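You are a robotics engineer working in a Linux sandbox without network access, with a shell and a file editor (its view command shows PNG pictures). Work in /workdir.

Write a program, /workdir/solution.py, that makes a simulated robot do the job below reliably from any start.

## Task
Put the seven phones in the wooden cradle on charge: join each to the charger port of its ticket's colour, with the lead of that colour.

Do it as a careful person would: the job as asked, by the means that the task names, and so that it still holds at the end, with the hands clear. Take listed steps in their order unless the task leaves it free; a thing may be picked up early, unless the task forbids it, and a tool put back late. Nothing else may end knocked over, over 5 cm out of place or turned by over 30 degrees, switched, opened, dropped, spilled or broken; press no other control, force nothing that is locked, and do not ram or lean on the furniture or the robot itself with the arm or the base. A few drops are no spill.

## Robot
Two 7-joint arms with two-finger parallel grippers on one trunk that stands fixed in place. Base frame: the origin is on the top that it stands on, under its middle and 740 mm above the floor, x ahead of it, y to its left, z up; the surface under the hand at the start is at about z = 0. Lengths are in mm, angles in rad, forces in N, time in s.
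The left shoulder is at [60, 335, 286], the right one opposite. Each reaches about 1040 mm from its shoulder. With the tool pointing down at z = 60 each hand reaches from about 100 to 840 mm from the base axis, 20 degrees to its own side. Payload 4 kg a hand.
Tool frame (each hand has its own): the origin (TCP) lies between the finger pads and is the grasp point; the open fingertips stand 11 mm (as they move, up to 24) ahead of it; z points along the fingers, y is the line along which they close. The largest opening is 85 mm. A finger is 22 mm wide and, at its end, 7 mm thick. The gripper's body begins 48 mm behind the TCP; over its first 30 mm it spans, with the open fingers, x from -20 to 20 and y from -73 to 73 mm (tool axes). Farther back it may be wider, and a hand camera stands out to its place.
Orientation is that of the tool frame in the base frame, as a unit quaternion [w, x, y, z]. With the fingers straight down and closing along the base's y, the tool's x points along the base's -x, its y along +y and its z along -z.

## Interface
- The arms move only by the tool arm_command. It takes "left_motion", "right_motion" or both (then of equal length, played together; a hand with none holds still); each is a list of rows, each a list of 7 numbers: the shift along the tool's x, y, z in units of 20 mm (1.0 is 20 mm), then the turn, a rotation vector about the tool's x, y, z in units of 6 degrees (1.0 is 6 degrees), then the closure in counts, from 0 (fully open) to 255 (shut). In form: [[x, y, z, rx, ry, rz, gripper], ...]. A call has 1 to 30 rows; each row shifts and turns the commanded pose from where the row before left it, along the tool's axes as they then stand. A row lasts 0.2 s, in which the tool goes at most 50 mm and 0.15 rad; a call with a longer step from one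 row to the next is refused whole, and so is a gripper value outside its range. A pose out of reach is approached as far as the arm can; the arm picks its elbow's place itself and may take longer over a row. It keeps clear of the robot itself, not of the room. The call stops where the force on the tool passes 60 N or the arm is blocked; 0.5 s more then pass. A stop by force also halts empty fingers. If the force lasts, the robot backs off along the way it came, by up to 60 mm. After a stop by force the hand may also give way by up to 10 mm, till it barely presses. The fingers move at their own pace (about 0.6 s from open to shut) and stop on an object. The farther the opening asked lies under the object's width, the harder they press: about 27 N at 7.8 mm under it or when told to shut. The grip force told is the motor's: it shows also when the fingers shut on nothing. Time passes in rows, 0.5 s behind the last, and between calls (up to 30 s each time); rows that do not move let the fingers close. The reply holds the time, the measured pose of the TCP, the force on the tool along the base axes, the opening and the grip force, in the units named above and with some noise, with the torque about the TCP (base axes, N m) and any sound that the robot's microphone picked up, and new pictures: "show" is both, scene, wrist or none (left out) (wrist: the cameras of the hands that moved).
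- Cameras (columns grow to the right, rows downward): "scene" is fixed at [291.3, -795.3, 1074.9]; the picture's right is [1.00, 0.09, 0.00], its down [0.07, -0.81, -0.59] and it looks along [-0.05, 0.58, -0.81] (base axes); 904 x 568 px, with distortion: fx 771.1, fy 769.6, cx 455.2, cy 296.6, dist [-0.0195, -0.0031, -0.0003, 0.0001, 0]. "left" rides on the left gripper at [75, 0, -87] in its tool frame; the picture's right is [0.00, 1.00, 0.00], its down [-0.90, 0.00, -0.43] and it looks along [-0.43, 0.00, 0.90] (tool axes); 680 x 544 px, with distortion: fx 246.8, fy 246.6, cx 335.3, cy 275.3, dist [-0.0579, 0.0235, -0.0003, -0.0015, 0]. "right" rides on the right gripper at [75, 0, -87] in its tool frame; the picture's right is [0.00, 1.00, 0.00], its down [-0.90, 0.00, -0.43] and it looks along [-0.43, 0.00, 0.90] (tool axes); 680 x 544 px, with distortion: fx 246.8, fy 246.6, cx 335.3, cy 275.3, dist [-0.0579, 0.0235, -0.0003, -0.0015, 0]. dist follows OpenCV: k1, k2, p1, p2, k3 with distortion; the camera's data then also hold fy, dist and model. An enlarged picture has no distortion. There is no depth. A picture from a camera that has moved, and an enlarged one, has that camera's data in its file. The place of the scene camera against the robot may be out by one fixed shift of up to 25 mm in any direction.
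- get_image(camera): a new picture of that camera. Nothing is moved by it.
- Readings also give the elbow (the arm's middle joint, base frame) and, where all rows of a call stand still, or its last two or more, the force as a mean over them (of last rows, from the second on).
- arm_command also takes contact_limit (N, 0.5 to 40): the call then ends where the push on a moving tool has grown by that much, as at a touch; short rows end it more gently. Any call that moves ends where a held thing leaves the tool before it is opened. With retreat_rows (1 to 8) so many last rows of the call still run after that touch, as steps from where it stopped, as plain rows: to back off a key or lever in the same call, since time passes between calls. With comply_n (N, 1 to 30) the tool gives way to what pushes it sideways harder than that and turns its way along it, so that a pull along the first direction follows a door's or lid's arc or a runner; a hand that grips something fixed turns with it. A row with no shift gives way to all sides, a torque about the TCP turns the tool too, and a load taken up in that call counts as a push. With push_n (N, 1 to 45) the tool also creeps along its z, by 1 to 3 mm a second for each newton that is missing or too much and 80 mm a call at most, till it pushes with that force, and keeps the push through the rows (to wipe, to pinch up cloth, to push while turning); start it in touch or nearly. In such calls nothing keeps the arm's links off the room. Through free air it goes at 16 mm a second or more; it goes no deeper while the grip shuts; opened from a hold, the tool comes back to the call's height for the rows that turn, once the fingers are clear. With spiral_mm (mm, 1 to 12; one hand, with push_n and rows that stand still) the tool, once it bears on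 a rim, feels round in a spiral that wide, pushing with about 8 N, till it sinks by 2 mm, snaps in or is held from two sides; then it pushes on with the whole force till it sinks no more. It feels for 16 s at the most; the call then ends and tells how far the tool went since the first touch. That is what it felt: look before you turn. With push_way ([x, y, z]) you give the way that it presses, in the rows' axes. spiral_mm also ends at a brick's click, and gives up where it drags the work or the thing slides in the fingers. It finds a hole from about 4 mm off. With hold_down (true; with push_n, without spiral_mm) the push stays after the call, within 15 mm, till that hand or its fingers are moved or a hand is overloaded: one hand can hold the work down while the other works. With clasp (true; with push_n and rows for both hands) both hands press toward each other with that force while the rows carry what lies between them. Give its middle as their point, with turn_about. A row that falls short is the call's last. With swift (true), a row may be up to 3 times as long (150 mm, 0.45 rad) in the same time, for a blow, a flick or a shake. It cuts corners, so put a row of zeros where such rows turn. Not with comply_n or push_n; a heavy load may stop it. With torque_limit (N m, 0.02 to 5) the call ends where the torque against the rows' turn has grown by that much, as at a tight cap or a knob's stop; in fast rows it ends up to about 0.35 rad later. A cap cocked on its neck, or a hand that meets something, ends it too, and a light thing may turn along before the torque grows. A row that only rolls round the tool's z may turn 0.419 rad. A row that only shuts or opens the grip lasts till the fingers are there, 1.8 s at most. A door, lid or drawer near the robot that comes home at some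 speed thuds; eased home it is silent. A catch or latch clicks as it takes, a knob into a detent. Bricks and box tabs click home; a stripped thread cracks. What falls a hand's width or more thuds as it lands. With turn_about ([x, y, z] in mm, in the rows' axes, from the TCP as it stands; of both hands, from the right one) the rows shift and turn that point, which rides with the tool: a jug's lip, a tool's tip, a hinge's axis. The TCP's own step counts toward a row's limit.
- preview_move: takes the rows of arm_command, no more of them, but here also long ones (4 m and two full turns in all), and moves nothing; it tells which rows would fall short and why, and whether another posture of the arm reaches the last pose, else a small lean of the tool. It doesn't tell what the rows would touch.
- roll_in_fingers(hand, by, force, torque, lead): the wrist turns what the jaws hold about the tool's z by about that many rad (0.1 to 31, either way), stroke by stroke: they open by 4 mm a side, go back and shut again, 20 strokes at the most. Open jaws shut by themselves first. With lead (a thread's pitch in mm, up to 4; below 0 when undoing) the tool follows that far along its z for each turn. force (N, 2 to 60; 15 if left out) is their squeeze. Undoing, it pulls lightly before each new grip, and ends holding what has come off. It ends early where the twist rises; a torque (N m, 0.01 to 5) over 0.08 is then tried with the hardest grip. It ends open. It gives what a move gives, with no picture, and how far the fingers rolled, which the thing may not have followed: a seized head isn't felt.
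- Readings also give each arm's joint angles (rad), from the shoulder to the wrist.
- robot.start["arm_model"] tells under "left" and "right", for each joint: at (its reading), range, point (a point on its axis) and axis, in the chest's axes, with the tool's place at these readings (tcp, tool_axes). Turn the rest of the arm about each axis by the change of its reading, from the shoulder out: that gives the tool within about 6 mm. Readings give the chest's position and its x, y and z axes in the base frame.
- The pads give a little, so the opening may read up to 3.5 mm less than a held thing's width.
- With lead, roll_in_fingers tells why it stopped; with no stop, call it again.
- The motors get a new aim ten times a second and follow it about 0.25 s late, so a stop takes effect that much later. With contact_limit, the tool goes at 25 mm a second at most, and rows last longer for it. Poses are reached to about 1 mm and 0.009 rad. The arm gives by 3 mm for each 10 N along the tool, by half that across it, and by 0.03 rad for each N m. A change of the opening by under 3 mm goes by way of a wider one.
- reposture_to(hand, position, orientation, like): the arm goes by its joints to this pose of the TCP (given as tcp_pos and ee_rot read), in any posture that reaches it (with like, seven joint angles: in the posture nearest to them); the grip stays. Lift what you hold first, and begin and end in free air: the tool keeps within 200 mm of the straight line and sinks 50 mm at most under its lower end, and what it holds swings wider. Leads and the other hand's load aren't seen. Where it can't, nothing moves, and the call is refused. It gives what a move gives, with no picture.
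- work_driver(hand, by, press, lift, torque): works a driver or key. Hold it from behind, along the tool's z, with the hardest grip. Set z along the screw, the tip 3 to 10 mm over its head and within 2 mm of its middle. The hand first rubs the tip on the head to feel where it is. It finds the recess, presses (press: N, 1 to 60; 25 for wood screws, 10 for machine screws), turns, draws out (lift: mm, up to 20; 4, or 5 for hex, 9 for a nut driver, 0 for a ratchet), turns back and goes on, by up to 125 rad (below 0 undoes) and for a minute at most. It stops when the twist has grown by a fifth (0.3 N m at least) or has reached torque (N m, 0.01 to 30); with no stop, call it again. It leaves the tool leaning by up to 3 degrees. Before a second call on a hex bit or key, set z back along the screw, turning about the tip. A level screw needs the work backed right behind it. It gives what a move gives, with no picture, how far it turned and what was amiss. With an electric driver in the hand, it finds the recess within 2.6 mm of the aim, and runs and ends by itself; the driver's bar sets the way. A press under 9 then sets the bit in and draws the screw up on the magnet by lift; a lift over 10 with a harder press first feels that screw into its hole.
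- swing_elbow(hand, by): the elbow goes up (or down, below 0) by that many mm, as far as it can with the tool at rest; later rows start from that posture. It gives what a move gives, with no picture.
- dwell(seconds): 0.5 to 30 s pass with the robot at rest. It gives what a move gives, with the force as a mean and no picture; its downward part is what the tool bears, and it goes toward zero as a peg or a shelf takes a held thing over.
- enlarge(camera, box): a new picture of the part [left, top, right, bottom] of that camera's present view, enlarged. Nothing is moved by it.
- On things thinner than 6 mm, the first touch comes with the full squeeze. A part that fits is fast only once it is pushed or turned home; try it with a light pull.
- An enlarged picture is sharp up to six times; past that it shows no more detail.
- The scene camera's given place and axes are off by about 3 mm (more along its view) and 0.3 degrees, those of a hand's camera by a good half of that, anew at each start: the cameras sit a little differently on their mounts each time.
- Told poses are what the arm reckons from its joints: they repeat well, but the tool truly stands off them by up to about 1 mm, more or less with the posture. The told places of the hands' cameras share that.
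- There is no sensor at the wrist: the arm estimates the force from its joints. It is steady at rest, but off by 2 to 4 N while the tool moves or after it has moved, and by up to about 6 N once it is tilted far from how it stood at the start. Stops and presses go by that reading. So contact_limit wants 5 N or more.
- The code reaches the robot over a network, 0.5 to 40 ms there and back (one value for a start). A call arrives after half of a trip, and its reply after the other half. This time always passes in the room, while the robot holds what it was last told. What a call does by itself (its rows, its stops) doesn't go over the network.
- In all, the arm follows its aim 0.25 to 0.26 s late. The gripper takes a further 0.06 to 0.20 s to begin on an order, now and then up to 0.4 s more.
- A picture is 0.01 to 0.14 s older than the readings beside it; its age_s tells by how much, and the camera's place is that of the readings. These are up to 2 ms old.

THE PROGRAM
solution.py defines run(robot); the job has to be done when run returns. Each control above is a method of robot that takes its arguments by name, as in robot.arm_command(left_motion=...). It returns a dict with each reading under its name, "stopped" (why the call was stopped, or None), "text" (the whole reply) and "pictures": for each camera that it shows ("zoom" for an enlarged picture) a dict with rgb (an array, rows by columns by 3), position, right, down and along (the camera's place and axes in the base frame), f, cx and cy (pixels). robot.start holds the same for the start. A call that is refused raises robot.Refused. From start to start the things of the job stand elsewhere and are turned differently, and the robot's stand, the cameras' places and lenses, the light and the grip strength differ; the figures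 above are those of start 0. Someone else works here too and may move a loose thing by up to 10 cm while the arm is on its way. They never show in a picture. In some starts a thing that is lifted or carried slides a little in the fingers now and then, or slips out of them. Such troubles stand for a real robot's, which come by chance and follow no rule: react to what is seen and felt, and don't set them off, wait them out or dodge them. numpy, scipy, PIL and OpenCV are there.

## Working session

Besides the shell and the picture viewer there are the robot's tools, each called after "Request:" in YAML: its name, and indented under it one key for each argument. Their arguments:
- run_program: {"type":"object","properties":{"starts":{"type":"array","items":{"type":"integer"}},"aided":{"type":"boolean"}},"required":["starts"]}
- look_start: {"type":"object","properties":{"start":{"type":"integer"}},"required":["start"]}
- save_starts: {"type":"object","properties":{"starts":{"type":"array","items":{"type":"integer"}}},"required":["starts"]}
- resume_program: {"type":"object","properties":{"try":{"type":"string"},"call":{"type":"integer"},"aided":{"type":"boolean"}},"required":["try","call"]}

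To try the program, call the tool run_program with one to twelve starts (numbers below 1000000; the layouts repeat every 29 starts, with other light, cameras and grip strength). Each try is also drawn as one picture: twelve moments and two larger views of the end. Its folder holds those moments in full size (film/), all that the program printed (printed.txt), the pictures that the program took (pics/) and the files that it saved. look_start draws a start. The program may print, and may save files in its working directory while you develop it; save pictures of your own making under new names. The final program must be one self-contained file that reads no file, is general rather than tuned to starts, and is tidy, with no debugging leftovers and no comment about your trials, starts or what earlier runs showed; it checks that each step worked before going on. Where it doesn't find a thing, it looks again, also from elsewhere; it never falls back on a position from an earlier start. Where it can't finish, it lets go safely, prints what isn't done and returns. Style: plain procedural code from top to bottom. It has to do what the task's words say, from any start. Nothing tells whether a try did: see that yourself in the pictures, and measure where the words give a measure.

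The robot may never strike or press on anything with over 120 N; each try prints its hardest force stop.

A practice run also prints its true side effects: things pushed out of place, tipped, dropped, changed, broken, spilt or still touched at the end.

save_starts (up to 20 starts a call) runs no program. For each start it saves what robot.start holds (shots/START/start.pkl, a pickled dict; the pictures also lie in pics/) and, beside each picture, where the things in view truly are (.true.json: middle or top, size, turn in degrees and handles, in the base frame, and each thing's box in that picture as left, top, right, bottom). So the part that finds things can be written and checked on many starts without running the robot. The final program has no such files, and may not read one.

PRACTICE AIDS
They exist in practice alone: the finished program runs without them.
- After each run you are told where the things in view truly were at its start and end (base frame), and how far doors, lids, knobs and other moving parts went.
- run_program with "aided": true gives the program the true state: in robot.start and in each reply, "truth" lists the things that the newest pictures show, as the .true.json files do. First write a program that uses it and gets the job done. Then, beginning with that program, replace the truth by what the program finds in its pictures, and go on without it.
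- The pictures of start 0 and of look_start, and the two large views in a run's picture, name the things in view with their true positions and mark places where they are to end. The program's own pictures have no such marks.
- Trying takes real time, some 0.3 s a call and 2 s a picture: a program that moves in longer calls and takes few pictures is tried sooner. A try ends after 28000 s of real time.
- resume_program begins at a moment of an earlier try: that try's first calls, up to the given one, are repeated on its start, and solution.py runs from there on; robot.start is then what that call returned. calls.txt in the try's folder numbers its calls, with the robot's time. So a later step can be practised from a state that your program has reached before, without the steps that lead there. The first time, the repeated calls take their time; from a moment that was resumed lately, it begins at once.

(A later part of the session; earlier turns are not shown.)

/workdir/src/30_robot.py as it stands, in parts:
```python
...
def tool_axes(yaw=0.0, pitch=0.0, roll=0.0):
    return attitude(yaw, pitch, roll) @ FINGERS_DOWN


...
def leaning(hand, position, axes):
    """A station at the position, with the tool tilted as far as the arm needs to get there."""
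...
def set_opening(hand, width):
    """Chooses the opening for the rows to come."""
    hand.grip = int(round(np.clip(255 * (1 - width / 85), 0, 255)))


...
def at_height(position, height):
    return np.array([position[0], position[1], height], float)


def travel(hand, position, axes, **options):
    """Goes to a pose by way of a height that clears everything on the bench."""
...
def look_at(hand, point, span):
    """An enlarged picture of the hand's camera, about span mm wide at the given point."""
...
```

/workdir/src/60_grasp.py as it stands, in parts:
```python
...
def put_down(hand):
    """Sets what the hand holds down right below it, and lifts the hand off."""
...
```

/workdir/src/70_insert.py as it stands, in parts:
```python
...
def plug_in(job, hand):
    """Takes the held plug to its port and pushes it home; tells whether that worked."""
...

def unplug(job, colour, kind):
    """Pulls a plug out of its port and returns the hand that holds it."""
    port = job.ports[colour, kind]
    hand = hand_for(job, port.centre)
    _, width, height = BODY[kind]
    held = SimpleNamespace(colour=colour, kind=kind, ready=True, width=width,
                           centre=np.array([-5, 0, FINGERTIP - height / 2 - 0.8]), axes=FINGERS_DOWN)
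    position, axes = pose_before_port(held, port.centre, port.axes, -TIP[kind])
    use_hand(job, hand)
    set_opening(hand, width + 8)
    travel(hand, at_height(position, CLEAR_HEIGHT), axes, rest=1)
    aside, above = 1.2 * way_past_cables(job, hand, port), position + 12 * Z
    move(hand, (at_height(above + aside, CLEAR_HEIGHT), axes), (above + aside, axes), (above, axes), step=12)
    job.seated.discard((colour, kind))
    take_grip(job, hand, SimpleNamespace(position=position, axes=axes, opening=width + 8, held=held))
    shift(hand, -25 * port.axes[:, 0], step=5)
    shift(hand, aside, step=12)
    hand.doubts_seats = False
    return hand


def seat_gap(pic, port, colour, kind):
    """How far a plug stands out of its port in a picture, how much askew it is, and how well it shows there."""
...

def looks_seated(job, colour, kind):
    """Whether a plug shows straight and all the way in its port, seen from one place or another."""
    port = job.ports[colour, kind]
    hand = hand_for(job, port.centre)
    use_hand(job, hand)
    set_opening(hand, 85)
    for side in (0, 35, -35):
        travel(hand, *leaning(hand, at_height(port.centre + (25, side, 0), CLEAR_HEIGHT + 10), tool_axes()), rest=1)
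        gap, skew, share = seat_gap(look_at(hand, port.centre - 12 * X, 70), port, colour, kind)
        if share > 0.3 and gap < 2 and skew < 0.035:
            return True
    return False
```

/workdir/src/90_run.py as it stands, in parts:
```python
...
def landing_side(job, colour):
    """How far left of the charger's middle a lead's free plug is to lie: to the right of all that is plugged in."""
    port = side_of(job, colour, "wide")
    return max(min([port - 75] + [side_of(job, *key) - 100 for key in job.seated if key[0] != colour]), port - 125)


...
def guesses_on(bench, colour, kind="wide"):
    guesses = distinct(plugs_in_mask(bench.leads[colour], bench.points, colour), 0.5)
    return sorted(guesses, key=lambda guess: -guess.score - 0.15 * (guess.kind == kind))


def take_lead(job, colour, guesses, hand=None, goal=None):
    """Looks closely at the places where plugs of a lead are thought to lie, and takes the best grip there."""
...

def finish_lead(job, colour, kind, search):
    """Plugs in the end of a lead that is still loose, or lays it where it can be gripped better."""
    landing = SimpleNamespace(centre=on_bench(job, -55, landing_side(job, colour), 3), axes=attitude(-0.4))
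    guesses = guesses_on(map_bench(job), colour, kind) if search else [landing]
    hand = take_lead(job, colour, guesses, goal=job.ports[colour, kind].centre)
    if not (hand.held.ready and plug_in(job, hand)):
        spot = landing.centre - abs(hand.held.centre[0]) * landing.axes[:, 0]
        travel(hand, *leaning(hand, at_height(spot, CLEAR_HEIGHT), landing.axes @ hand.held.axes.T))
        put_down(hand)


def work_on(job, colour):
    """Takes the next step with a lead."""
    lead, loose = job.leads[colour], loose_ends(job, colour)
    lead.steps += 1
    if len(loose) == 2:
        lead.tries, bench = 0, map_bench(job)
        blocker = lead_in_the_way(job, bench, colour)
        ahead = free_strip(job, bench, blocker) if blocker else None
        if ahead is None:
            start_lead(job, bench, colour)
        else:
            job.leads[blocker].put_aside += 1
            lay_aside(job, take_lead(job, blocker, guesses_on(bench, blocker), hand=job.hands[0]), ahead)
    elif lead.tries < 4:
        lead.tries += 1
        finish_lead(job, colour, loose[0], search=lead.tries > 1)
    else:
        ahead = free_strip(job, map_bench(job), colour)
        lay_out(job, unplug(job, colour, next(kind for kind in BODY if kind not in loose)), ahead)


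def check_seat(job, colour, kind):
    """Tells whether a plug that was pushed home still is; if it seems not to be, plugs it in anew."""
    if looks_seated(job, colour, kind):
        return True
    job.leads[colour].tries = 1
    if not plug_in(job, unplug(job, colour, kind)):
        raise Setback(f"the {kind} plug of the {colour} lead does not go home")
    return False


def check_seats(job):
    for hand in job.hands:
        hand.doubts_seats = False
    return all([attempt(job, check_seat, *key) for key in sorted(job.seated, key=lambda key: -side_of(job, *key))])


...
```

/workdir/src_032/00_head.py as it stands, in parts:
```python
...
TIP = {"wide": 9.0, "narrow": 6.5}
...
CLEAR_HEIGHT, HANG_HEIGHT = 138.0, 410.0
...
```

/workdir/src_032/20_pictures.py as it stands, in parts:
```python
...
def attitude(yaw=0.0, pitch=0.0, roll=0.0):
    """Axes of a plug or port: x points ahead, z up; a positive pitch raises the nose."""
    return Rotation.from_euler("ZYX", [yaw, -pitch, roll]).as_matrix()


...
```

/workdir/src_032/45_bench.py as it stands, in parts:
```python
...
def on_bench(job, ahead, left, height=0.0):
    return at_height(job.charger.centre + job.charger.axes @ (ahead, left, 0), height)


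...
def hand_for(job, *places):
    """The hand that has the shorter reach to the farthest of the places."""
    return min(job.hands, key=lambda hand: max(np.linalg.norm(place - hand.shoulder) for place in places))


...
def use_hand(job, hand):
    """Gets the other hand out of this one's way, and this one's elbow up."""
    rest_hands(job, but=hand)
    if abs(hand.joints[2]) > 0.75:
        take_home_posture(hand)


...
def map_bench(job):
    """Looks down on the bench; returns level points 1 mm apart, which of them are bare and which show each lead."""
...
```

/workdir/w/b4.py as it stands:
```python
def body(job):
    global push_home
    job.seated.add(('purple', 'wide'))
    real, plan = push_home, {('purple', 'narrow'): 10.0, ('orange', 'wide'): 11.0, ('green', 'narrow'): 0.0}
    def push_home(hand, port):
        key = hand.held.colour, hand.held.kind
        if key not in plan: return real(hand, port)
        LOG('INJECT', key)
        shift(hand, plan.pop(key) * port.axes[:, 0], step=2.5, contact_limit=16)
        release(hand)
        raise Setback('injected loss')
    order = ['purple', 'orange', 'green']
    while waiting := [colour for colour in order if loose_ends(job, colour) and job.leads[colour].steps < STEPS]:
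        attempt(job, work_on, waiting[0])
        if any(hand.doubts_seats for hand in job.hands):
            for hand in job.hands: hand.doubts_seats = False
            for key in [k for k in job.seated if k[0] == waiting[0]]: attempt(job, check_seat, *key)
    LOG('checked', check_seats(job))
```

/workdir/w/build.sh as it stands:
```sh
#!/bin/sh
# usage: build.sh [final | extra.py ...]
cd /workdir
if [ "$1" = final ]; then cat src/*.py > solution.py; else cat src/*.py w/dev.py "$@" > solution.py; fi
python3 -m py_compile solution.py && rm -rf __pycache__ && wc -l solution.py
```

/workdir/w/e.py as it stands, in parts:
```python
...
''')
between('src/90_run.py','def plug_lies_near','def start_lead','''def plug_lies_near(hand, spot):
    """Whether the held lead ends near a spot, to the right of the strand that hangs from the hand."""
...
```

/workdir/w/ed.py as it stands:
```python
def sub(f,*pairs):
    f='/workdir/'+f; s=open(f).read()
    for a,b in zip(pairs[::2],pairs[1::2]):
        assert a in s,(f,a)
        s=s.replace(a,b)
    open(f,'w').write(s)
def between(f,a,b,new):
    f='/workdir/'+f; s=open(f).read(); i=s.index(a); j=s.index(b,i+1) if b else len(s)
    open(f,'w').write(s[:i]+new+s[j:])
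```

```bash
cd /workdir && python3 - <<'E'
import sys; sys.path.insert(0,'w')
from ed import *
sub('src/70_insert.py',
'''def unplug(job, colour, kind):
    """Pulls a plug out of its port and returns the hand that holds it."""''',
'''def unplug(job, colour, kind, gap=0):
    """Pulls a plug that stands out by gap mm out of its port, and returns the hand that holds it."""''',
'port.centre, port.axes, -TIP[kind])','port.centre, port.axes, gap - TIP[kind])')
between('src/70_insert.py','def looks_seated(',None,'''def stands_out(job, colour, kind):
    """How far a plug stands out of its port: 0 if it shows straight and home from one place or another."""
    port = job.ports[colour, kind]
    hand = hand_for(job, port.centre)
    use_hand(job, hand)
    set_opening(hand, 85)
    gaps = []
    for side in (0, 35, -35):
        travel(hand, *leaning(hand, at_height(port.centre + (25, side, 0), CLEAR_HEIGHT + 10), tool_axes()), rest=1)
        gap, skew, share = seat_gap(look_at(hand, port.centre - 12 * X, 70), port, colour, kind)
        if share > 0.3 and gap < 2 and skew < 0.035:
            return 0
        gaps.append(gap)
    return max(np.median(gaps), 1)
''')
between('src/90_run.py','def finish_lead(','def work_on(','''def landing_place(job, colour):
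    return SimpleNamespace(centre=on_bench(job, -55, landing_side(job, colour), 3), axes=attitude(-0.4))


def plug_or_put_down(job, hand):
    """Plugs the held end of a lead in, or else lays it where it can be gripped better."""
    if not (hand.held.ready and plug_in(job, hand)):
        landing = landing_place(job, hand.held.colour)
        spot = landing.centre - abs(hand.held.centre[0]) * landing.axes[:, 0]
        travel(hand, *leaning(hand, at_height(spot, CLEAR_HEIGHT), landing.axes @ hand.held.axes.T))
        put_down(hand)


def finish_lead(job, colour, kind, search):
    """Takes up the end of a lead that is still loose, where it was laid or wherever it is found, and plugs it in."""
    guesses = guesses_on(map_bench(job), colour, kind) if search else [landing_place(job, colour)]
    plug_or_put_down(job, take_lead(job, colour, guesses, goal=job.ports[colour, kind].centre))


''')
between('src/90_run.py','def check_seat(','def check_seats(','''def check_seat(job, colour, kind):
    """Tells whether a plug that was pushed home still is; if it seems not to be, plugs it in anew."""
    gap = stands_out(job, colour, kind)
    if gap:
        job.leads[colour].tries = 1
        plug_or_put_down(job, unplug(job, colour, kind, gap))
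    return not gap


''')
E
python3 w/unused.py; cat src/45_bench.py; grep -n "limit" w/resume.py; cat w/resume.py
```

```text
unused {'run'}
long []


# ---------------------------------------------------------------- the bench round the charger

def on_bench(job, ahead, left, height=0.0):
    return at_height(job.charger.centre + job.charger.axes @ (ahead, left, 0), height)


def from_charger(job, points):
    """How far points lie ahead of the charger's face and left of its middle, and their height."""
    return (points - at_height(job.charger.centre, 0)) @ job.charger.axes


def in_furniture(job, points, margin=2.0):
    ahead, left, height = np.moveaxis(from_charger(job, points), -1, 0)
    boxes = [(ahead > near - margin) & (np.abs(left) < half + margin) & (height < top + margin)
             for near, half, top in FURNITURE]
    return np.any([*boxes, ahead > ROOM[0], left > ROOM[1]], 0)


def hand_for(job, *places):
    """The hand that has the shorter reach to the farthest of the places."""
    return min(job.hands, key=lambda hand: max(np.linalg.norm(place - hand.shoulder) for place in places))


def rest_hands(job, but=None):
    for hand in job.hands:
        place = np.array([310.0, 330.0, 260.0] if hand.side > 0 else [250.0, -520.0, 260.0])
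        if hand is not but and np.linalg.norm(hand.position - place) > 30:
            travel(hand, place, tool_axes(yaw=hand.side * 1.3))


def use_hand(job, hand):
    """Gets the other hand out of this one's way, and this one's elbow up."""
    rest_hands(job, but=hand)
    if abs(hand.joints[2]) > 0.75:
        take_home_posture(hand)


def tool_yaw(job, hand, spot, heading):
    """A yaw at which the fingers close across a heading, without the elbow swinging out to the wall."""
    room = (ROOM[1] - 35 - hand.side * from_charger(job, spot)[1]) / 300
    least = max(0.35 - np.arcsin(np.clip(room, -1, 1)), -1.0)
    return hand.side * max(least - 0.3 + (hand.side * heading - least + 0.3) % np.pi, least)


def close_views(job, hand, spot, heading):
    """Three enlarged pictures of a spot; the last is taken with the fingers right above it."""
    axes = attitude(tool_yaw(job, hand, spot, heading))
    pics = []
    set_opening(hand, 85)
    for ahead, sides in ((65, (50, -50)), (0, (0,))):
        corners = [spot + axes @ (ahead + a, side + b, 0) for a in (-45, 45) for b in (-80, 80) for side in sides]
        excess = np.maximum(from_charger(job, np.array(corners))[:, :2].max(0) - ROOM, 0)
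        for side in sides:
            place = spot + axes @ (ahead, hand.side * side, 0) - job.charger.axes[:, :2] @ excess
            place = at_height(place, CLEAR_HEIGHT + max(spot[2] - 20, 0))
            travel(hand, *leaning(hand, place, axes @ FINGERS_DOWN), rest=1)
            pics.append(look_at(hand, spot, 150))
    return pics


def thin_parts(mask):
    """The parts of a mask with 1 mm cells that can be pieces of a lead."""
    _, parts, stats, _ = cv2.connectedComponentsWithStats(np.uint8(mask))
    keep = stats[:, cv2.CC_STAT_AREA] > 160
    keep[parts[cv2.distanceTransform(np.uint8(mask), cv2.DIST_L2, 5) > 16]] = False
    keep[parts[:, 0]] = False
    return keep[parts] & mask


def map_bench(job):
    """Looks down on the bench; returns level points 1 mm apart, which of them are bare and which show each lead."""
    hand = job.hands[0]
    use_hand(job, hand)
    set_opening(hand, 85)
    points = grid(on_bench(job, 0, 0, 3), X, Y, np.arange(-370, ROOM[0] + 10), np.arange(-390, ROOM[1]))
    labels, distances = [], []
    for ahead, left, yaw in ((40, 400, np.pi / 2), (-150, 150, 0), (-150, -150, 0)):
        spot = on_bench(job, ahead, left)
        travel(hand, *leaning(hand, spot + attitude(yaw) @ (45, 0, 330), tool_axes(yaw)), rest=1)
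        labels.append(labels_at(look_at(hand, spot, 580), points))
        distances.append(np.abs((points - spot) @ attitude(yaw) / (232, 290, 1e3)).max(2))
    labels = np.choose(np.argmin(distances, 0), labels) * ~in_furniture(job, points)
    return SimpleNamespace(points=points, bare=labels == BENCH,
                           leads={colour: thin_parts(labels == number_of(colour)) for colour in COLOURS})


def grown(mask, by):
    return cv2.distanceTransform(np.uint8(~mask), cv2.DIST_L2, 5) <= by


def lies_over(bench, upper, lower):
    """Whether one lead hides a stretch of another."""
    bridge = grown(bench.leads[upper], 3) & grown(bench.leads[lower], 14)
    pieces, joined = (cv2.connectedComponents(np.uint8(mask))[0]
                      for mask in (bench.leads[lower], bench.leads[lower] | bridge))
    return joined < pieces


def topmost(bench, colour, loose):
    """The loose lead that has to be lifted first to free the one of this colour."""
    passed = [colour]
    while uppers := [upper for upper in loose if upper not in passed and lies_over(bench, upper, passed[-1])]:
        passed.append(uppers[0])
    return passed[-1]


def free_strip(job, bench, colour):
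    """How far ahead there is room for a lead to lie crosswise, left of the cradle; None if there is none."""
    ahead, left, _ = np.moveaxis(from_charger(job, bench.points), -1, 0)
    taken = ~(bench.bare | grown(bench.leads[colour], 6)) & (left > 305) & (left < 520)
    taken = cv2.morphologyEx(np.uint8(taken), cv2.MORPH_OPEN, np.ones((2, 2), np.uint8)).sum(1) > 4
    middles = ahead[:, len(left[0]) // 2]
    room = np.array([np.abs(middles[taken] - middle).min(initial=99) for middle in middles])
    room *= [middle < ROOM[0] - 64 and in_reach(job.hands[0], on_bench(job, middle - 36, 470, FINGERTIP))
             for middle in middles]
    return middles[room >= min(room.max(), 50)].max() if room.max() > 32 else None
# usage: resume.py RUN CALL body.py  -> builds solution.py that restores the job as it was at CALL and runs body(job)
from lib import *
import base64,subprocess
run,n,body=sys.argv[1],int(sys.argv[2]),sys.argv[3]
jobs=[r for r in records(run) if r[3] and hasattr(r[3][0],'hands') and r[1]<=n]
r=max(jobs,key=lambda r:r[1]); print('job from',r[0],r[1])
open('/workdir/w/_res.py','w').write('''
import base64 as _b64
def _run(robot):
    job = _pickle.loads(_b64.b64decode(%r))
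    pics = {h.name: robot.r.get_image(camera=h.name)["pictures"][h.name] for h in job.hands}
    _D.n = %d + 2; _D.wall = job.charger.centre[1] + 500
    for h in job.hands:
        h.robot, h.lens, h.doubts_seats = robot, pics[h.name], False
        take_readings(h, robot.r.dwell(seconds=0.5)); _D.n += 1
    job.setbacks = (Setback, robot.Refused)
    if not hasattr(job, 'leads'): job.leads = {c: SimpleNamespace(steps=0, tries=0, lowered=0, put_aside=0, twisted=False) for c in COLOURS}
    body(job)
'''%(base64.b64encode(pickle.dumps(r[3][0])).decode(),n)+open(body).read())
subprocess.run(['/workdir/w/build.sh','w/_res.py'])
```

```bash
cd /workdir && sed -i 's/^    global push_home$/    global push_home\n    _D.limit = 25/' w/b4.py && python3 w/resume.py 032_start167 414 w/b4.py
```

```text
1488 solution.py
job from way_past_cables 406
```

Request:
resume_program:
  try: "032_start167"
  call: 414

```text
start 167: the program ran to its end; ended at 1457 s after 442 calls; force stops 0; side effects: none; picture: runs/035_start167/film.png
truly, at the start (base frame, mm): blue charging lead middle [219.0, 22.0, 2.0]; blue wide plug middle [316.0, 26.0, 4.0], turned -99.0 degrees; blue narrow plug middle [309.0, -13.0, 4.0], turned -99.0 degrees; yellow charging lead middle [142.0, 131.0, 2.0]; yellow wide plug middle [230.0, 172.0, 4.0], turned -77.0 degrees; yellow narrow plug middle [239.0, 133.0, 4.0], turned -77.0 degrees; red charging lead middle [217.0, 101.0, 2.0]; red wide plug middle [314.0, 127.0, 4.0], turned -97.0 degrees; red narrow plug middle [308.0, 88.0, 4.0], turned -97.0 degrees; white charging lead middle [233.0, -178.0, 2.0]; white wide plug middle [315.0, -126.0, 4.0], turned -69.0 degrees; white narrow plug middle [329.0, -164.0, 4.0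], turned -69.0 degrees; green charging lead middle [219.0, -239.0, 2.0]; green wide plug middle [310.0, -204.0, 4.0], turned -82.0 degrees; green narrow plug middle [315.0, -244.0, 4.0], turned -82.0 degrees; purple charging lead middle [200.0, -70.0, 2.0]
truly, at the end (base frame, mm): blue charging lead middle [295.0, 108.0, 50.0]; blue wide plug middle [339.0, 30.0, 26.0], turned -90.0 degrees; blue narrow plug middle [408.0, 158.0, 73.0], turned -90.0 degrees; yellow charging lead middle [301.0, 53.0, 29.0]; yellow wide plug middle [338.0, 80.0, 26.0], turned -90.0 degrees; yellow narrow plug middle [408.0, 82.0, 73.0], turned -90.0 degrees; red charging lead middle [295.0, -34.0, 71.0]; red wide plug middle [339.0, -70.0, 26.0], turned -90.0 degrees; red narrow plug middle [408.0, 6.0, 73.0], turned -90.0 degrees; white charging lead middle [295.0, -57.0, 28.0]; white wide plug middle [339.0, -20.0, 26.0], turned -90.0 degrees; white narrow plug middle [408.0, -70.0, 73.0], turned -90.0 degrees; green charging lead middle [293.0, -194.0, 65.0]; green wide plug middle [339.0, -220.0, 26.0], turned -90.0 degrees; green narrow plug middle [408.0, -146.0, 72.0], turned -89.0 degrees; purple charging lead middle [290.0, -182.0, 38.0]
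```

```bash
cd /workdir; cat runs/035_start167/printed.txt; python3 w/lg.py 035_start167 414 900 | grep -E "INJECT|PRINT|unplug|seat_gap|plug_in =|checked|END|held" | cut -c1-200
```

```text
#425 PRINT Setback: no plug of the purple lead was found that can be gripped
#440 plan_grip = <[239.3 -254.5 27.2] ypr[58.1 -28.6 0.] o19.5 held=<purple narrow w12.5 rFalse [-5.9 0. 24.4] ypr[-0. 28.6 0.]> room=2.5 s1.60>
#463 plan_grip = <[292.8 -197.9 24.7] ypr[24.6 -0. 0.] o19.5 held=<purple narrow w12.5 rTrue [-5. 0. 21.7] ypr[0. -0. 0.]> room=2.5 s5.20>
#471 held <purple narrow w12.5 rTrue [-5.2 -0.0 22.4] ypr[0. -0. 0.]> pic471
#472 INJECT (purple, narrow)
#474 PRINT Setback: injected loss
#477 seat_gap purple wide (-0.29, 0.01, 0.90)
#479 seat_gap purple narrow (6.25, 0.05, 0.55)
#481 seat_gap purple narrow (6.53, 0.13, 0.52)
#483 seat_gap purple narrow (6.66, 0.02, 0.47)
#483 >unplug purple narrow 6.53
#489 unplug = right
#493 held <purple narrow rTrue w12.5 [-2.7 -0.5 20.5] ypr[0. -0. 0.]> pic493
#498 held <purple narrow rTrue w12.5 [-2.2 -0.8 20.5] ypr[0. -0. 0.]> pic498
#503 held <purple narrow rTrue w12.5 [-2.4 0.3 20.5] ypr[0. -0. 0.]> pic503
#508 plug_in = False
#527 plan_grip = <[295.7 -195.2 26.4] ypr[17.6 -0. 0.] o20.2 held=<purple narrow w12.5 rTrue [-5. 0. 20.2] ypr[-0. 6.7 0.]> room=2.5 s5.20>
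#535 held <purple narrow w12.5 rTrue [-3.8 -0.6 20.7] ypr[-0. 6.7 0.]> pic535
#541 plug_in = True
#555 plan_grip = <[340.4 -324.4 24.7] ypr[13.1 -0. 0.] o23.0 held=<orange wide w16.0 rTrue [-5. 0. 20.7] ypr[0. -0. 0.]> room=2.5 s7.20>
#595 plan_grip = <[270.8 -267.7 25.1] ypr[6.1 -5.7 0.] o10.6 held=<orange wide w3.6 rFalse [-32.0 0. 18.0] ypr[0. 5.7 0.]> room=2.5 s9.87>
#601 plan_grip = <[263.1 -317.0 25.9] ypr[6.1 -11.5 -0.] o10.6 held=<orange narrow w3.6 rFalse [-32.5 0. 16.7] ypr[0. 11.5 -0.]> room=2.5 s7.87>
#630 plan_grip = <[298.7 -270.4 25.6] ypr[7.3 -5.7 0.] o23.0 held=<orange wide w16.0 rTrue [-4.7 -0. 21.3] ypr[-0. 5.7 0.]> room=2.5 s7.20>
#646 held <orange wide w16.0 rTrue [-4.8 -0.3 21.9] ypr[-0. 5.7 0.]> pic646
#647 INJECT (orange, wide)
#649 PRINT Setback: injected loss
#652 seat_gap orange wide (7.02, 0.01, 0.92)
#654 seat_gap orange wide (7.01, 0.02, 0.96)
#656 seat_gap orange wide (7.08, 0.02, 0.99)
#656 >unplug orange wide 7.02
#662 unplug = right
#666 held <orange wide rTrue w16.0 [-5.8 0.0 18.8] ypr[0. -0. 0.]> pic666
#672 plug_in = True
#686 plan_grip = <[297.5 -275.1 25.6] ypr[23.4 -5.7 -0.] o19.5 held=<orange narrow w12.5 rTrue [-4.8 -0. 22.3] ypr[0. 5.7 0.]> room=2.5 s5.20>
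#694 held <orange narrow w12.5 rTrue [-4.9 0.1 23.0] ypr[0. 5.7 0.]> pic694
#700 plug_in = True
#713 plan_grip = <[466.0 404.0 24.7] ypr[-90.4 -0. 0.] o23.0 held=<green wide w16.0 rTrue [-5. 0. 20.7] ypr[0. -0. 0.]> room=2.5 s7.20>
#731 held <green wide w16.0 rTrue [-4.3 -0.5 21.] ypr[0. -0. 0.]> pic731
#734 move left [334.4 -220.3 47.2] F [-2. -1.2 0.6] w 15.9 the left tool went since the first touch: [4.1, 0.1, 0.0] | heard: snap | STOP it sank and bears again, or is held from two sides
#738 plug_in = True
#745 plan_grip = <[306.3 -306.9 24.7] ypr[15.4 -0. 0.] o19.5 held=<green narrow w12.5 rTrue [-5. 0. 21.7] ypr[0. -0. 0.]> room=2.3 s5.05>
#769 plan_grip = <[298.0 -347.4 25.6] ypr[29.6 -5.7 -0.] o19.5 held=<green narrow w12.5 rTrue [-4.8 0. 22.3] ypr[-0. 5.7 0.]> room=2.5 s5.20>
#777 held <green narrow w12.5 rTrue [-4.7 0.2 22.0] ypr[-0. 5.7 0.]> pic777
#778 INJECT (green, narrow)
#780 PRINT Setback: injected loss
#783 seat_gap green wide (0.37, 0.00, 0.70)
#785 seat_gap green narrow (4.00, 0.00, 0.50)
#787 seat_gap green narrow (3.86, 0.01, 0.49)
#789 seat_gap green narrow (4.12, 0.00, 0.50)
#789 >unplug green narrow 4.00
#794 PRINT Setback: the grip on the green lead missed
#809 plan_grip = <[294.3 -191.1 51.4] ypr[-57.3 -0. 0.] o21.5 held=<green narrow w12.5 rTrue [-5.0 -0. 20.2] ypr[-0. -5.2 -0.]> room=1.6 s4.19>
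#817 held <green narrow w12.5 rTrue [-5.4 -0.0 19.2] ypr[-0. -5.2 -0.]> pic817
#823 plug_in = True
#826 seat_gap blue narrow (-1.63, 0.01, 0.95)
#828 seat_gap yellow narrow (-1.05, 0.01, 0.89)
#830 seat_gap yellow wide (-0.00, 0.01, 0.61)
#832 seat_gap blue wide (0.27, 0.01, 0.78)
#834 seat_gap red narrow (-0.53, 0.01, 0.94)
#837 seat_gap white wide (-1.56, 0.01, 0.47)
#841 seat_gap red wide (-1.08, 0.01, 0.65)
#843 seat_gap white narrow (-1.54, 0.01, 0.96)
#845 seat_gap purple wide (-0.35, 0.01, 0.81)
#847 seat_gap green narrow (-0.68, 0.00, 0.89)
#849 seat_gap orange wide (0.30, 0.01, 0.59)
#851 seat_gap green wide (0.84, 0.01, 0.66)
#853 seat_gap purple narrow (0.57, 0.01, 0.95)
#855 seat_gap orange narrow (0.93, 0.02, 0.97)
#855 checked True
#855 END real 1122.0 cpu 46.98
```

```bash
cd /workdir && cp -r src src_035 && cat src/20_pictures.py src/40_survey.py
```

```text
# ---------------------------------------------------------------- geometry

def attitude(yaw=0.0, pitch=0.0, roll=0.0):
    """Axes of a plug or port: x points ahead, z up; a positive pitch raises the nose."""
    return Rotation.from_euler("ZYX", [yaw, -pitch, roll]).as_matrix()


def angles_of(axes):
    yaw, dip, roll = Rotation.from_matrix(axes).as_euler("ZYX")
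    return yaw, -dip, roll


def wrapped(angle, period=2 * np.pi):
    return (angle + period / 2) % period - period / 2


def project(pic, points):
    rel = np.asarray(points, float) - pic["position"]
    depth = np.maximum(rel @ pic["along"], 1.0)
    x, y = rel @ pic["right"] / depth, rel @ pic["down"] / depth
    if pic.get("dist") is not None:
        k1, k2, p1, p2, k3 = pic["dist"]
        r2 = x * x + y * y
        gain = 1 + r2 * (k1 + r2 * (k2 + r2 * k3))
        x, y = (x * gain + 2 * p1 * x * y + p2 * (r2 + 2 * x * x),
                y * gain + 2 * p2 * x * y + p1 * (r2 + 2 * y * y))
    return np.stack([pic["cx"] + pic["f"] * x, pic["cy"] + pic.get("fy", pic["f"]) * y], -1)


def sample(image, pixels, smooth=True, outside=0):
    """Values of an image at an array of (column, row) places."""
    flat = np.asarray(pixels, np.float32).reshape(-1, 2)
    count = len(flat)
    table = np.resize(flat, (count // 512 + 1, 512, 2))
    values = cv2.remap(image, table, None, cv2.INTER_LINEAR if smooth else cv2.INTER_NEAREST,
                       borderValue=outside)
    return values.reshape(-1, *image.shape[2:])[:count].reshape(*np.shape(pixels)[:-1], *image.shape[2:])


def grid(origin, first, second, first_steps, second_steps):
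    """Points of a plane: rows run along the first axis, columns along the second."""
    return (np.asarray(origin, float) + np.asarray(first_steps)[:, None, None] * np.asarray(first)
            + np.asarray(second_steps)[None, :, None] * np.asarray(second))


def pixels_per_mm(pic, point):
    return pic["f"] / max((point - pic["position"]) @ pic["along"], 1.0)


# ---------------------------------------------------------------- colours

def bench_colour(rgb):
    """Middle colour of the green bench top in a picture, or None if little of it shows."""
    small = rgb[::4, ::4].astype(np.float32) / 255
    hue, saturation, value = cv2.split(cv2.cvtColor(small, cv2.COLOR_RGB2HSV))
    bench = (hue > 120) & (hue < 185) & (saturation > 0.2) & (saturation < 0.48) & (value > 0.18)
    return np.median(small[bench], 0) if bench.mean() > 0.04 else None


def chroma(rgb, colour):
    return rgb[..., 1] - rgb[..., 2] if colour == "green" else np.ptp(rgb, axis=2)


def with_glare(vivid, pale):
    """A mask of vivid pixels, together with the pale patches of which they make up a fair share."""
    _, parts = cv2.connectedComponents(np.uint8(pale | vivid))
    shares = np.bincount(parts.ravel(), vivid.ravel()) / np.maximum(np.bincount(parts.ravel()), 1)
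    return vivid | (shares > 0.12)[parts]


def add_colours(pic, balance):
    """Adds to a picture its colour-balanced channels and what each pixel shows: a lead colour, BENCH or 0."""
    raw, bench = pic["rgb"].astype(np.float32) / 255, bench_colour(pic["rgb"])
    level = float((bench * balance).max()) if bench is not None else 0.42
    rgb = raw * balance.astype(np.float32)
    # An overexposed channel of a vivid colour is taken to be as bright as the bench's brightness suggests.
    top = max(np.percentile(raw[::2, ::2], 99.95), 0.92)
    clipped = np.clip((raw - np.float32(top - 0.06)) / 0.05, 0, 1) * (raw.min(2, keepdims=True) < 0.73)
    clipped[..., 1] *= raw[..., 2] < 0.75
    restored = rgb + clipped * np.maximum(np.float32(1.65 * level) - rgb, 0)
    rgb, restored = (cv2.GaussianBlur(image, (0, 0), 0.7) for image in (rgb, restored))
    hue, saturation, value = cv2.split(cv2.cvtColor(restored, cv2.COLOR_RGB2HSV))
    labels = BENCH * ((hue > 120) & (hue < 185) & (saturation > 0.15) & (value > 0.3 * level)).astype(np.uint8)
    labels[(saturation < 0.2) & (value > min(1.3 * level, 0.84))] = number_of("white")
    for colour, (middle, spread, least) in HUES.items():
        near = (np.abs(wrapped(hue - middle, 360)) < spread) & (value > 0.4 * level)
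        mask = near & ((saturation > least) | (chroma(rgb, colour) > 0.4 * level))
        if colour != "green":
            mask = with_glare(mask, near & (saturation > 0.17) & (value > level))
        if colour in ("orange", "yellow"):
            # The blurred rims of redder leads have these hues too.
            cross = cv2.getStructuringElement(cv2.MORPH_CROSS, (3, 3))
            mask = cv2.morphologyEx(np.uint8(mask), cv2.MORPH_OPEN, cross) > 0
        labels[mask] = number_of(colour)
    pic.update(balanced=rgb, grey=rgb.mean(2), hue=hue, saturation=saturation, labels=labels)


def number_of(colour):
    return COLOURS.index(colour) + 1


def labels_at(pic, points):
    return sample(pic["labels"], project(pic, points), smooth=False)


def colour_strength(pic, colour):
    """An image that is bright where the picture has the given lead colour."""
    rgb = pic["balanced"]
    if colour == "white":
        return rgb.min(2)
    middle, spread, _ = HUES[colour]
    excess = np.maximum(np.abs(wrapped(pic["hue"] - middle, 360)) - spread, 0)
    return (np.maximum(chroma(rgb, colour), 0) * np.exp(-(excess / 10) ** 2)).astype(np.float32)


# ---------------------------------------------------------------- fitting known shapes to pictures

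def edge_offsets(image, pixels, normals, reach, line):
    """Along each normal: where the image falls most steeply, or with line, where a thin bright line lies."""
    steps = np.arange(-np.ceil(reach) - 4, np.ceil(reach) + 4.1, 0.5)
    along = normals[:, ::-1] * [1, -1]
    profiles = np.mean([sample(image, (pixels + k * along)[:, None] + steps[:, None] * normals[:, None],
                               outside=np.nan) for k in (-1.5, 0, 1.5)], 0)
    response = np.nan_to_num(-gaussian_filter1d(profiles, 3.2 if line else 2.0, order=2 if line else 1))
    inside = np.abs(steps) <= reach
    best = np.argmax(response * inside * (1 - 0.5 * (steps / reach) ** 2), 1).clip(1, len(steps) - 2)
    before, peak, after = (response[np.arange(len(best)), best + k] for k in (-1, 0, 1))
    is_peak = (peak >= before) & (peak >= after) & (peak > 0)
    between = 0.25 * (after - before) / np.maximum(2 * peak - before - after, 1e-9)
    return steps[best] + between * is_peak, peak * is_peak


def fit_shape(views, outline, centre, axes, spread, reaches, line=False):
    """Moves a rigid shape until its outline lies on the edges in the (picture, image) views.

    spread tells how far the first guess may be off: three shifts and three turns in its own axes.
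    Returns the centre, the axes and the share of the outline that lies on an edge.
    """
    def placed(x):
        return centre + axes @ x[:3], axes @ Rotation.from_rotvec(x[3:]).as_matrix()

    def misses(x):
        c, a = placed(x)
        return np.concatenate([((project(pic, c + points @ a.T) - goals) * normals).sum(1)
                               for pic, points, goals, normals in matches])

    x, spread, share = np.zeros(6), np.asarray(spread, float), 0.0
    for reach in reaches:
        matches, weights = [], []
        c, a = placed(x)
        for pic, image in views:
            points, normals = outline(pic, c, a)
            pixels = project(pic, c + points @ a.T)
            offsets, strength = edge_offsets(image, pixels, normals, max(reach * pixels_per_mm(pic, c), 2), line)
            matches.append((pic, points, pixels + offsets[:, None] * normals, normals))
            weights.append(np.clip(strength / max(np.percentile(strength, 70), 1e-4) * 2 - 0.3, 0, 1))
        weights = np.concatenate(weights)
        tolerance = max(0.3 * reach * pixels_per_mm(views[0][0], c), 0.8)
        for _ in range(3):
            miss = misses(x)
            slopes = np.stack([(misses(x + 1e-3 * step) - miss) / 1e-3 for step in np.diag(spread)], 1)
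            trust = weights / (1 + (miss / tolerance) ** 2) * 40 / len(miss)
            x -= spread * np.linalg.solve(slopes.T @ (slopes * trust[:, None]) + np.eye(6),
                                          slopes.T @ (trust * miss) + x / spread)
        near = max(0.4 * pixels_per_mm(views[0][0], c), 1.2)
        share = np.mean((weights > 0.1) * np.exp(-(misses(x) / near) ** 2))
    return *placed(x), share


def stroke_outline(strokes, spacing):
    """Outline of straight strokes, each a start, an end and a direction toward its darker side."""
    points, sides = [], []
    for start, end, side in strokes:
        count = int(np.linalg.norm(np.subtract(end, start)) / spacing) + 2
        points.append(np.linspace(start, end, count))
        sides.append(np.tile(side, (count, 1)))
    runs = np.concatenate([np.gradient(p, axis=0) for p in points])
    points, sides = np.concatenate(points), np.concatenate(sides)

    def outline(pic, centre, axes):
        here, ahead, beside = (project(pic, centre + (points + 0.1 * d) @ axes.T) for d in (0, runs, sides))
        normals = (ahead - here)[:, ::-1] * [1, -1]
        normals *= np.sign(((beside - here) * normals).sum(1))[:, None]
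        return points, normals / np.linalg.norm(normals, axis=1)[:, None]
    return outline


def best_shift(pic, image, outline, centre, axes, first, second, line=False):
    """The sum of one of the first and one of the second shifts that best puts an outline on the image's edges."""
    points, normals = outline(pic, centre, axes)
    points = centre + points @ axes.T
    pixels, scale = project(pic, points), pixels_per_mm(pic, centre)
    soft = cv2.GaussianBlur(image, (0, 0), max(0.15 * scale, 0.7))
    gap = max((0.8 if line else 0.4) * scale, 1.8) * normals
    one, two = (project(pic, points + shifts[:, None]) - pixels for shifts in (first, second))
    moved = pixels + one[:, None] + two[None]
    inner, outer = sample(soft, moved - gap), sample(soft, moved + gap)
    contrast = sample(soft, moved) - np.maximum(inner, outer) if line else inner - outer
    scores = np.clip(contrast, -0.02, 0.06).mean(2) / 0.06
    i, j = np.unravel_index(np.argmax(scores), scores.shape)
    return first[i] + second[j], scores[i, j]


def steps_along(direction, reach, step):
    return np.arange(-reach, reach + 0.01, step)[:, None] * direction


# ---------------------------------------------------------------- the cameras and the ports

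def finger_outline(width):
    """Edges of the finger pads on the camera's side, in the tool's frame."""
    strokes = []
    for s in (-1, 1):
        inner, outer = s * (width / 2 + 1.5), s * (width / 2 + 6.5)
        strokes += [((11, inner, -11), (11, inner, 18), -s * Y), ((11, outer, -11), (11, outer, 9), s * Y)]
        strokes += 3 * [((11, inner + 0.7 * s, -13.2), (11, outer - 0.7 * s, -13.2), -Z),
                        ((11, outer + 0.7 * s, 11.4), (11, outer + 3.7 * s, 11.4), -Z)]
    return stroke_outline(strokes, 1.0)


def fit_fingers(pic, position, axes, width):
    """How far the fingers appear off their true place, in the tool's frame, and how well they fit."""
    ray = position - pic["position"]
    starts = []
    for depth in steps_along(ray / np.linalg.norm(ray), 10, 2.5):
        offset, score = best_shift(pic, pic["grey"], finger_outline(width), position + depth, axes,
                                   steps_along(pic["right"], 8, 0.4), steps_along(pic["down"], 10, 0.4))
        starts.append((score, position + depth + offset))
    start = max(starts, key=lambda found: found[0])[1]
    fits = [fit_shape([(pic, pic["grey"])], finger_outline(width + error), start, axes,
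                      [5, 5, 5, 1e-4, 1e-4, 1e-4], [1.2, 0.8, 0.5, 0.4]) for error in np.arange(-0.4, 0.41, 0.1)]
    centre, _, share = max(fits, key=lambda fit: fit[2])
    return (centre - position) @ axes, share


def calibrate_camera(hand):
    """Takes the camera's colour cast from the bench and the error of its place from the fingers."""
    set_opening(hand, 18.5)
    for x, y, least in ((250, 200, 0.7), (220, 150, 0.6), (280, 250, 0.5)):
        travel(hand, np.array([x, hand.side * y, 130.0]), tool_axes(), rest=3)
        pic = look_at(hand, hand.position + hand.axes @ (11, 0, 3), 68)
        bench = bench_colour(pic["rgb"])
        if bench is not None:
            hand.balance = (bench[2] / bench[0] / BENCH_BLUENESS) ** np.array([0.5, 0, -0.5])
        error, share = fit_fingers(pic, hand.position, hand.axes, hand.width)
        if share > least:
            hand.camera_error = hand.camera_error + error
            set_opening(hand, 85)
            return
    raise Setback(f"the {hand.name} camera does not show its fingers clearly")


def colour_marks(pic, row):
    """Hues (None for white) and places of the patches that have the size of a row's marks at their height."""
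    points = grid(row.top * Z, X, Y, np.arange(200, 680.0), np.arange(-500, 500.0))
    labels, hues, saturation, grey = (sample(pic[name], project(pic, points), smooth=False)
                                      for name in ("labels", "hue", "saturation", "grey"))
    masks = {colour: labels == number_of(colour) for colour in COLOURS}
    masks["pale"] = (saturation > 0.17) & (grey > 0.65)
    marks = []
    for colour, mask in masks.items():
        mask = cv2.morphologyEx(np.uint8(mask), cv2.MORPH_OPEN, np.ones((9, 9), np.uint8))
        count, parts, stats, middles = cv2.connectedComponentsWithStats(mask)
        for part in range(1, count):
            (_, _, across, deep, area), (j, i) = stats[part], middles[part].round().astype(int)
            if row.area[0] < area < row.area[1] and area > 0.6 * across * deep and across > 0.5 * row.pitch:
                hue = None if colour == "white" else np.median((hues[parts == part] + 40) % 360 - 40)
                marks.append((hue, points[i, j]))
    return marks


def line_up(marks, pitch):
    """Finds the marks that form an even row; returns its middle, its yaw and each colour's offset, or None."""
    places, best = np.array([place for _, place in marks]), [[]]
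    coloured = np.array([hue is not None for hue, _ in marks])
    for start, end in itertools.permutations(places, 2):
        if end[1] - start[1] > 5 * pitch and abs(np.linalg.norm(end - start) - 6 * pitch) < 0.2 * pitch:
            slots = [np.flatnonzero(coloured & (np.linalg.norm(places - slot, axis=1) < 0.2 * pitch))
                     for slot in np.linspace(start, end, 7)]
            best = max(best, slots, key=lambda found: sum(len(members) > 0 for members in found))
    filled = [slot for slot, members in enumerate(best) if len(members)]
    if len(filled) != len(COLOURS) - 1:
        return None
    hues = np.array([np.median([marks[member][0] for member in best[slot]]) for slot in filled])
    errors = hues[:, None] - [middle for middle, _, _ in HUES.values()]
    chosen, colours = linear_sum_assignment(errors ** 2)
    if np.abs(errors[chosen, colours]).max() > 35:
        return None
    slots = {list(HUES)[colour]: slot - 3 for slot, colour in zip(filled, colours)}
    stride, middle = np.polyfit(list(slots.values()), [np.median(places[best[slot]], 0) for slot in filled], 1)
    slots["white"] = -sum(slots.values())
    return middle, np.arctan2(-stride[0], stride[1]), {colour: pitch * slot for colour, slot in slots.items()}


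def frame_outline(size, offsets=(0,)):
    """Outline of the light frames round ports that stand side by side."""
    y, z = np.array(size) / 2
    strokes = []
    for offset, s in itertools.product(offsets, (-1, 1)):
        strokes += [((0, offset - y + 1, s * z), (0, offset + y - 1, s * z), Z),
                    ((0, offset + s * y, 1.2 - z), (0, offset + s * y, z - 1.2), Y)]
        strokes += strokes[-1:]
    return stroke_outline(strokes, 0.5 * len(offsets) ** 0.5)


def fit_row(pics, row, centre, axes):
    """Refines a row of ports by its frames; returns its centre, its axes and how well it fits."""
    def outline(pic, c, a):
        offsets = row.pitch * np.arange(-3, 4)
        columns = project(pic, c + offsets[:, None] * a[:, 1])[:, 0]
        return frame_outline(row.frame, offsets[np.abs(columns / pic["grey"].shape[1] - 0.5) < 0.48])(pic, c, a)

    starts = [best_shift(pic, pic["grey"], outline, centre, axes, steps_along(axes[:, 0], 16, 0.5),
                         steps_along(axes[:, 1], 7, 0.5), line=True)[0] for pic in pics]
    return fit_shape([(pic, pic["grey"]) for pic in pics], outline, centre + np.mean(starts, 0), axes,
                     [3, 3, 2, 0.004, 1e-4, 0.02], [2.5, 1.8, 1.2, 1.0, 1.0], line=True)


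def find_rows(hands):
    """Looks for the charger's labels and the phones' tickets, from new places until both rows are seen."""
    marks, rows = {kind: [] for kind in ROWS}, {}
    for x, y, z, pitch in ((420, 140, 220, 0.1), (480, 170, 230, 0.0), (300, 200, 170, 0.45), (400, 100, 280, 0.2)):
        for hand in hands:
            travel(hand, np.array([x, hand.side * y, z], float), tool_axes(pitch=pitch), rest=2)
            pic = look(hand)
            for kind, row in ROWS.items():
                marks[kind] += colour_marks(pic, row)
        rows = {kind: line_up(marks[kind], row.pitch) for kind, row in ROWS.items()}
        if all(rows.values()):
            return rows
    raise Setback("the charger's labels or the phones' tickets were not found")


def find_ports(hands):
    """Returns the centre and the axes of the port for each (colour, kind of plug)."""
    ports = {}
    for kind, (middle, yaw, offsets) in find_rows(hands).items():
        row, axes = ROWS[kind], attitude(yaw)
        centre = at_height(middle - row.behind * axes[:, 0], row.height)
        for back in (40, 70, 20):
            pics = []
            for hand in hands:
                spot = centre + hand.side * 1.8 * row.pitch * axes[:, 1]
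                travel(hand, at_height(spot - back * X + hand.side * 30 * Y, 130), tool_axes(pitch=0.3), rest=2)
                pics.append(look_at(hand, spot, 3.4 * row.pitch))
            found, found_axes, share = fit_row(pics, row, centre, axes)
            if share > 0.3:
                break
        else:
            raise Setback(f"the ports for the {kind} plugs were not found")
        for colour, offset in offsets.items():
            ports[colour, kind] = SimpleNamespace(centre=at_height(found + offset * found_axes[:, 1], row.height),
                                                  axes=attitude(angles_of(found_axes)[0]))
    return ports
```

```bash
cd /workdir && cat src/50_plugs.py
```

```text
# ---------------------------------------------------------------- finding plugs

def body_outline(size):
    """Outline of a plug's rounded body, without the stretch where the cable leaves it."""
    inner = size / 2 - ROUNDING

    def outline(pic, centre, axes):
        eye, strokes = (pic["position"] - centre) @ axes, []
        for k, si, sj in itertools.product(range(3), (-1, 1), (-1, 1)):
            i, j = (k + 1) % 3, (k + 2) % 3
            if (si * eye[i] > inner[i]) != (sj * eye[j] > inner[j]):
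                edge, middle = np.eye(3)[k], np.zeros(3)
                middle[[i, j]] = si * inner[i], sj * inner[j]
                side = np.cross(edge, middle - eye)
                side *= np.sign(side @ middle) / np.linalg.norm(side)
                middle += ROUNDING * side
                strokes.append((middle - (inner[k] - 0.5) * edge, middle + (inner[k] - 0.5) * edge, side))
                strokes += strokes[-1:] * (k == 1)
        points, normals = stroke_outline(strokes, 0.7)(pic, centre, axes)
        pixels = project(pic, centre + points @ axes.T)
        tail = project(pic, centre - (size[0] / 2 + np.arange(1, 12))[:, None] * axes[:, 0])
        free = np.linalg.norm(pixels[:, None] - tail, axis=2).min(1) > 3.1 * pixels_per_mm(pic, centre)
        return points[free], normals[free]
    return outline


def plug_pattern(kind):
    """Points of a plug's middle plane, with weights: above zero where its colour must show, below where not."""
    half_length, half_width = BODY[kind][:2] / 2
    parts = [(np.linspace(-1, 1, 7) * (half_length - 2), np.linspace(-1, 1, 5) * (half_width - 1.5), 0.75),
             (-half_length - np.arange(2, 19, 2), [0], 0.25),
             (np.linspace(-1, 1, 5) * (half_length - 3), [-half_width - 2.5, half_width + 2.5], -0.35),
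             (-half_length - np.array([3.5, 6, 9]), [-6, 6], -0.3),
             (half_length + TIP[kind] + np.array([4, 7]), [-3, 0, 3], -0.1),
             (half_length + np.array([2.5, 5]), [-half_width - 0.5, half_width + 0.5], -0.1)]
    points = [list(itertools.product(xs, ys)) for xs, ys, _ in parts]
    weights = [np.full(len(p), part[2] / len(p)) for p, part in zip(points, parts)]
    return np.concatenate(points), np.concatenate(weights)


def plugs_in_mask(mask, points, colour):
    """Guesses at plugs in a level grid of points 1 mm apart, of which the mask tells those that have the colour."""
    thickness = cv2.distanceTransform(np.uint8(mask), cv2.DIST_L2, 5)
    count, blobs = cv2.connectedComponents(np.uint8(thickness > 4))
    yaws, image, guesses = np.radians(np.arange(-180, 180, 6)), mask.astype(np.float32), []
    turns = np.array([attitude(yaw)[:2, :2] for yaw in yaws])
    for blob in range(1, count):
        middles = np.argwhere(blobs == blob)
        if len(middles) > 900:
            continue
        for kind in BODY:
            pattern, weights = plug_pattern(kind)
            places = middles[:, None, None] + pattern @ turns.transpose(0, 2, 1)
            scores = sample(image, places[..., ::-1]) @ weights
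            for _ in range(2):
                m, t = np.unravel_index(np.argmax(scores), scores.shape)
                guesses.append(SimpleNamespace(colour=colour, kind=kind, centre=points[tuple(middles[m])],
                                               axes=attitude(yaws[t]), score=scores[m, t]))
                scores[np.linalg.norm(middles - middles[m], axis=1) < 9] = 0
    return guesses


def distinct(guesses, least):
    """The best guess at each place, best first."""
    kept = []
    for guess in sorted(guesses, key=lambda g: -g.score):
        apart = [np.any(np.abs((guess.centre - k.centre)[:2] @ k.axes[:2, :2]) > (20, 9)) for k in kept]
        if guess.score > least and all(apart):
            kept.append(guess)
    return kept


def fit_plug(pics, guess):
    """Fits both kinds of body near a guess and returns the plug that fits best."""
    views = [(pic, colour_strength(pic, guess.colour)) for pic in pics]
    fits = []
    for kind, roll in itertools.product(BODY, (0, -1.1, 1.1, np.pi / 2)):
        centre, axes, share = fit_shape(views, body_outline(BODY[kind]), guess.centre, guess.axes @ attitude(roll=roll),
                                        [3, 3, 4, 0.3, 0.2, 0.15], [3, 2, 1.2, 0.8, 0.6])
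        fits.append(SimpleNamespace(colour=guess.colour, kind=kind, centre=centre, axes=axes,
                                    score=share - 0.06 * abs(roll)))
    return max(fits, key=lambda fit: fit.score)


def patch(spot, reach, height):
    steps = np.arange(-reach, reach + 0.1)
    return grid(at_height(spot, height), X, Y, steps, steps)


def plugs_in_views(job, pics, colour, spot):
    """The loose plugs of a colour that close views of a spot show; one that stands on edge may need a margin."""
    for margin in (0, 1.5):
        guesses = []
        for height in (4, 9, 14, 20, 26, 32, 38, 45):
            points = patch(spot, 70, height)
            mask = np.all([labels_at(pic, points) == number_of(colour) for pic in pics], 0)
            guesses += plugs_in_mask(grown(mask, margin) & ~in_furniture(job, points), points, colour)
        plugs = distinct([fit_plug(pics, guess) for guess in distinct(guesses, 0.45)[:3]], 0.22)
        if plugs:
            break
    taken = [job.ports[key].centre - 12 * X for key in job.seated] + [job.ports[colour, "wide"].centre + (12, 0, 17)]
    return [plug for plug in plugs if all(np.linalg.norm(plug.centre - place) > 14 for place in taken)]


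def clutter_in_views(pics, spot):
    """Balls that fill the cables and plugs round a spot: their centres, radii and colour numbers."""
    heights = np.arange(0.5, 90, 1.5)
    steps = np.arange(-66, 66.1, 1.5)
    points = grid(at_height(spot, 0), X, Y, steps, steps)[:, :, None] + heights[:, None] * Z
    radii, numbers, crests = [], [], []
    for pic in pics:
        inside = sum(cv2.distanceTransform(np.uint8(pic["labels"] == n), cv2.DIST_L2, 5) for n in range(1, BENCH))
        pixels, scale = project(pic, points), pixels_per_mm(pic, spot)
        disc = cv2.getStructuringElement(cv2.MORPH_ELLIPSE, (2 * int(1.8 * scale) + 1,) * 2)
        crests.append(sample(cv2.dilate(inside, disc) - inside, pixels) < scale)
        radii.append(sample(inside, pixels) * ((points - pic["position"]) @ pic["along"]) / pic["f"])
        numbers.append(sample(pic["labels"], pixels, smooth=False))
    radius = np.min(radii, 0) * np.all(np.equal(numbers, numbers[0]), 0)
    chosen = (radius > 0.8) & (radius >= maximum_filter1d(radius, 11)) & ((np.sum(crests, 0) > 1) | (heights < 6))
    # Small clusters in the air come of chance overlaps; a cable just above the bench gives way down to it.
    clusters, _ = label(maximum_filter(chosen, 3))
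    chosen &= (np.bincount(clusters[chosen], minlength=clusters.max() + 1)[clusters] > 14) | (heights < 10)
    points[..., 2] = np.where(heights < 6, np.minimum(heights, radius), heights)
    return SimpleNamespace(points=points[chosen], radii=radius[chosen], numbers=numbers[0][chosen])
```

```bash
cd /workdir && w/build.sh final && md5sum solution.py && grep -n -i -E "pickle|open\(|LOG|DEV|truth" solution.py; cp solution.py w/final_036.py
```

```text
1358 solution.py
59e3c9ecb05395dd44641bbe764ca4d9  solution.py
150:            mask = cv2.morphologyEx(np.uint8(mask), cv2.MORPH_OPEN, cross) > 0
464:        mask = cv2.morphologyEx(np.uint8(mask), cv2.MORPH_OPEN, np.ones((9, 9), np.uint8))
669:    taken = cv2.morphologyEx(np.uint8(taken), cv2.MORPH_OPEN, np.ones((2, 2), np.uint8)).sum(1) > 4
```

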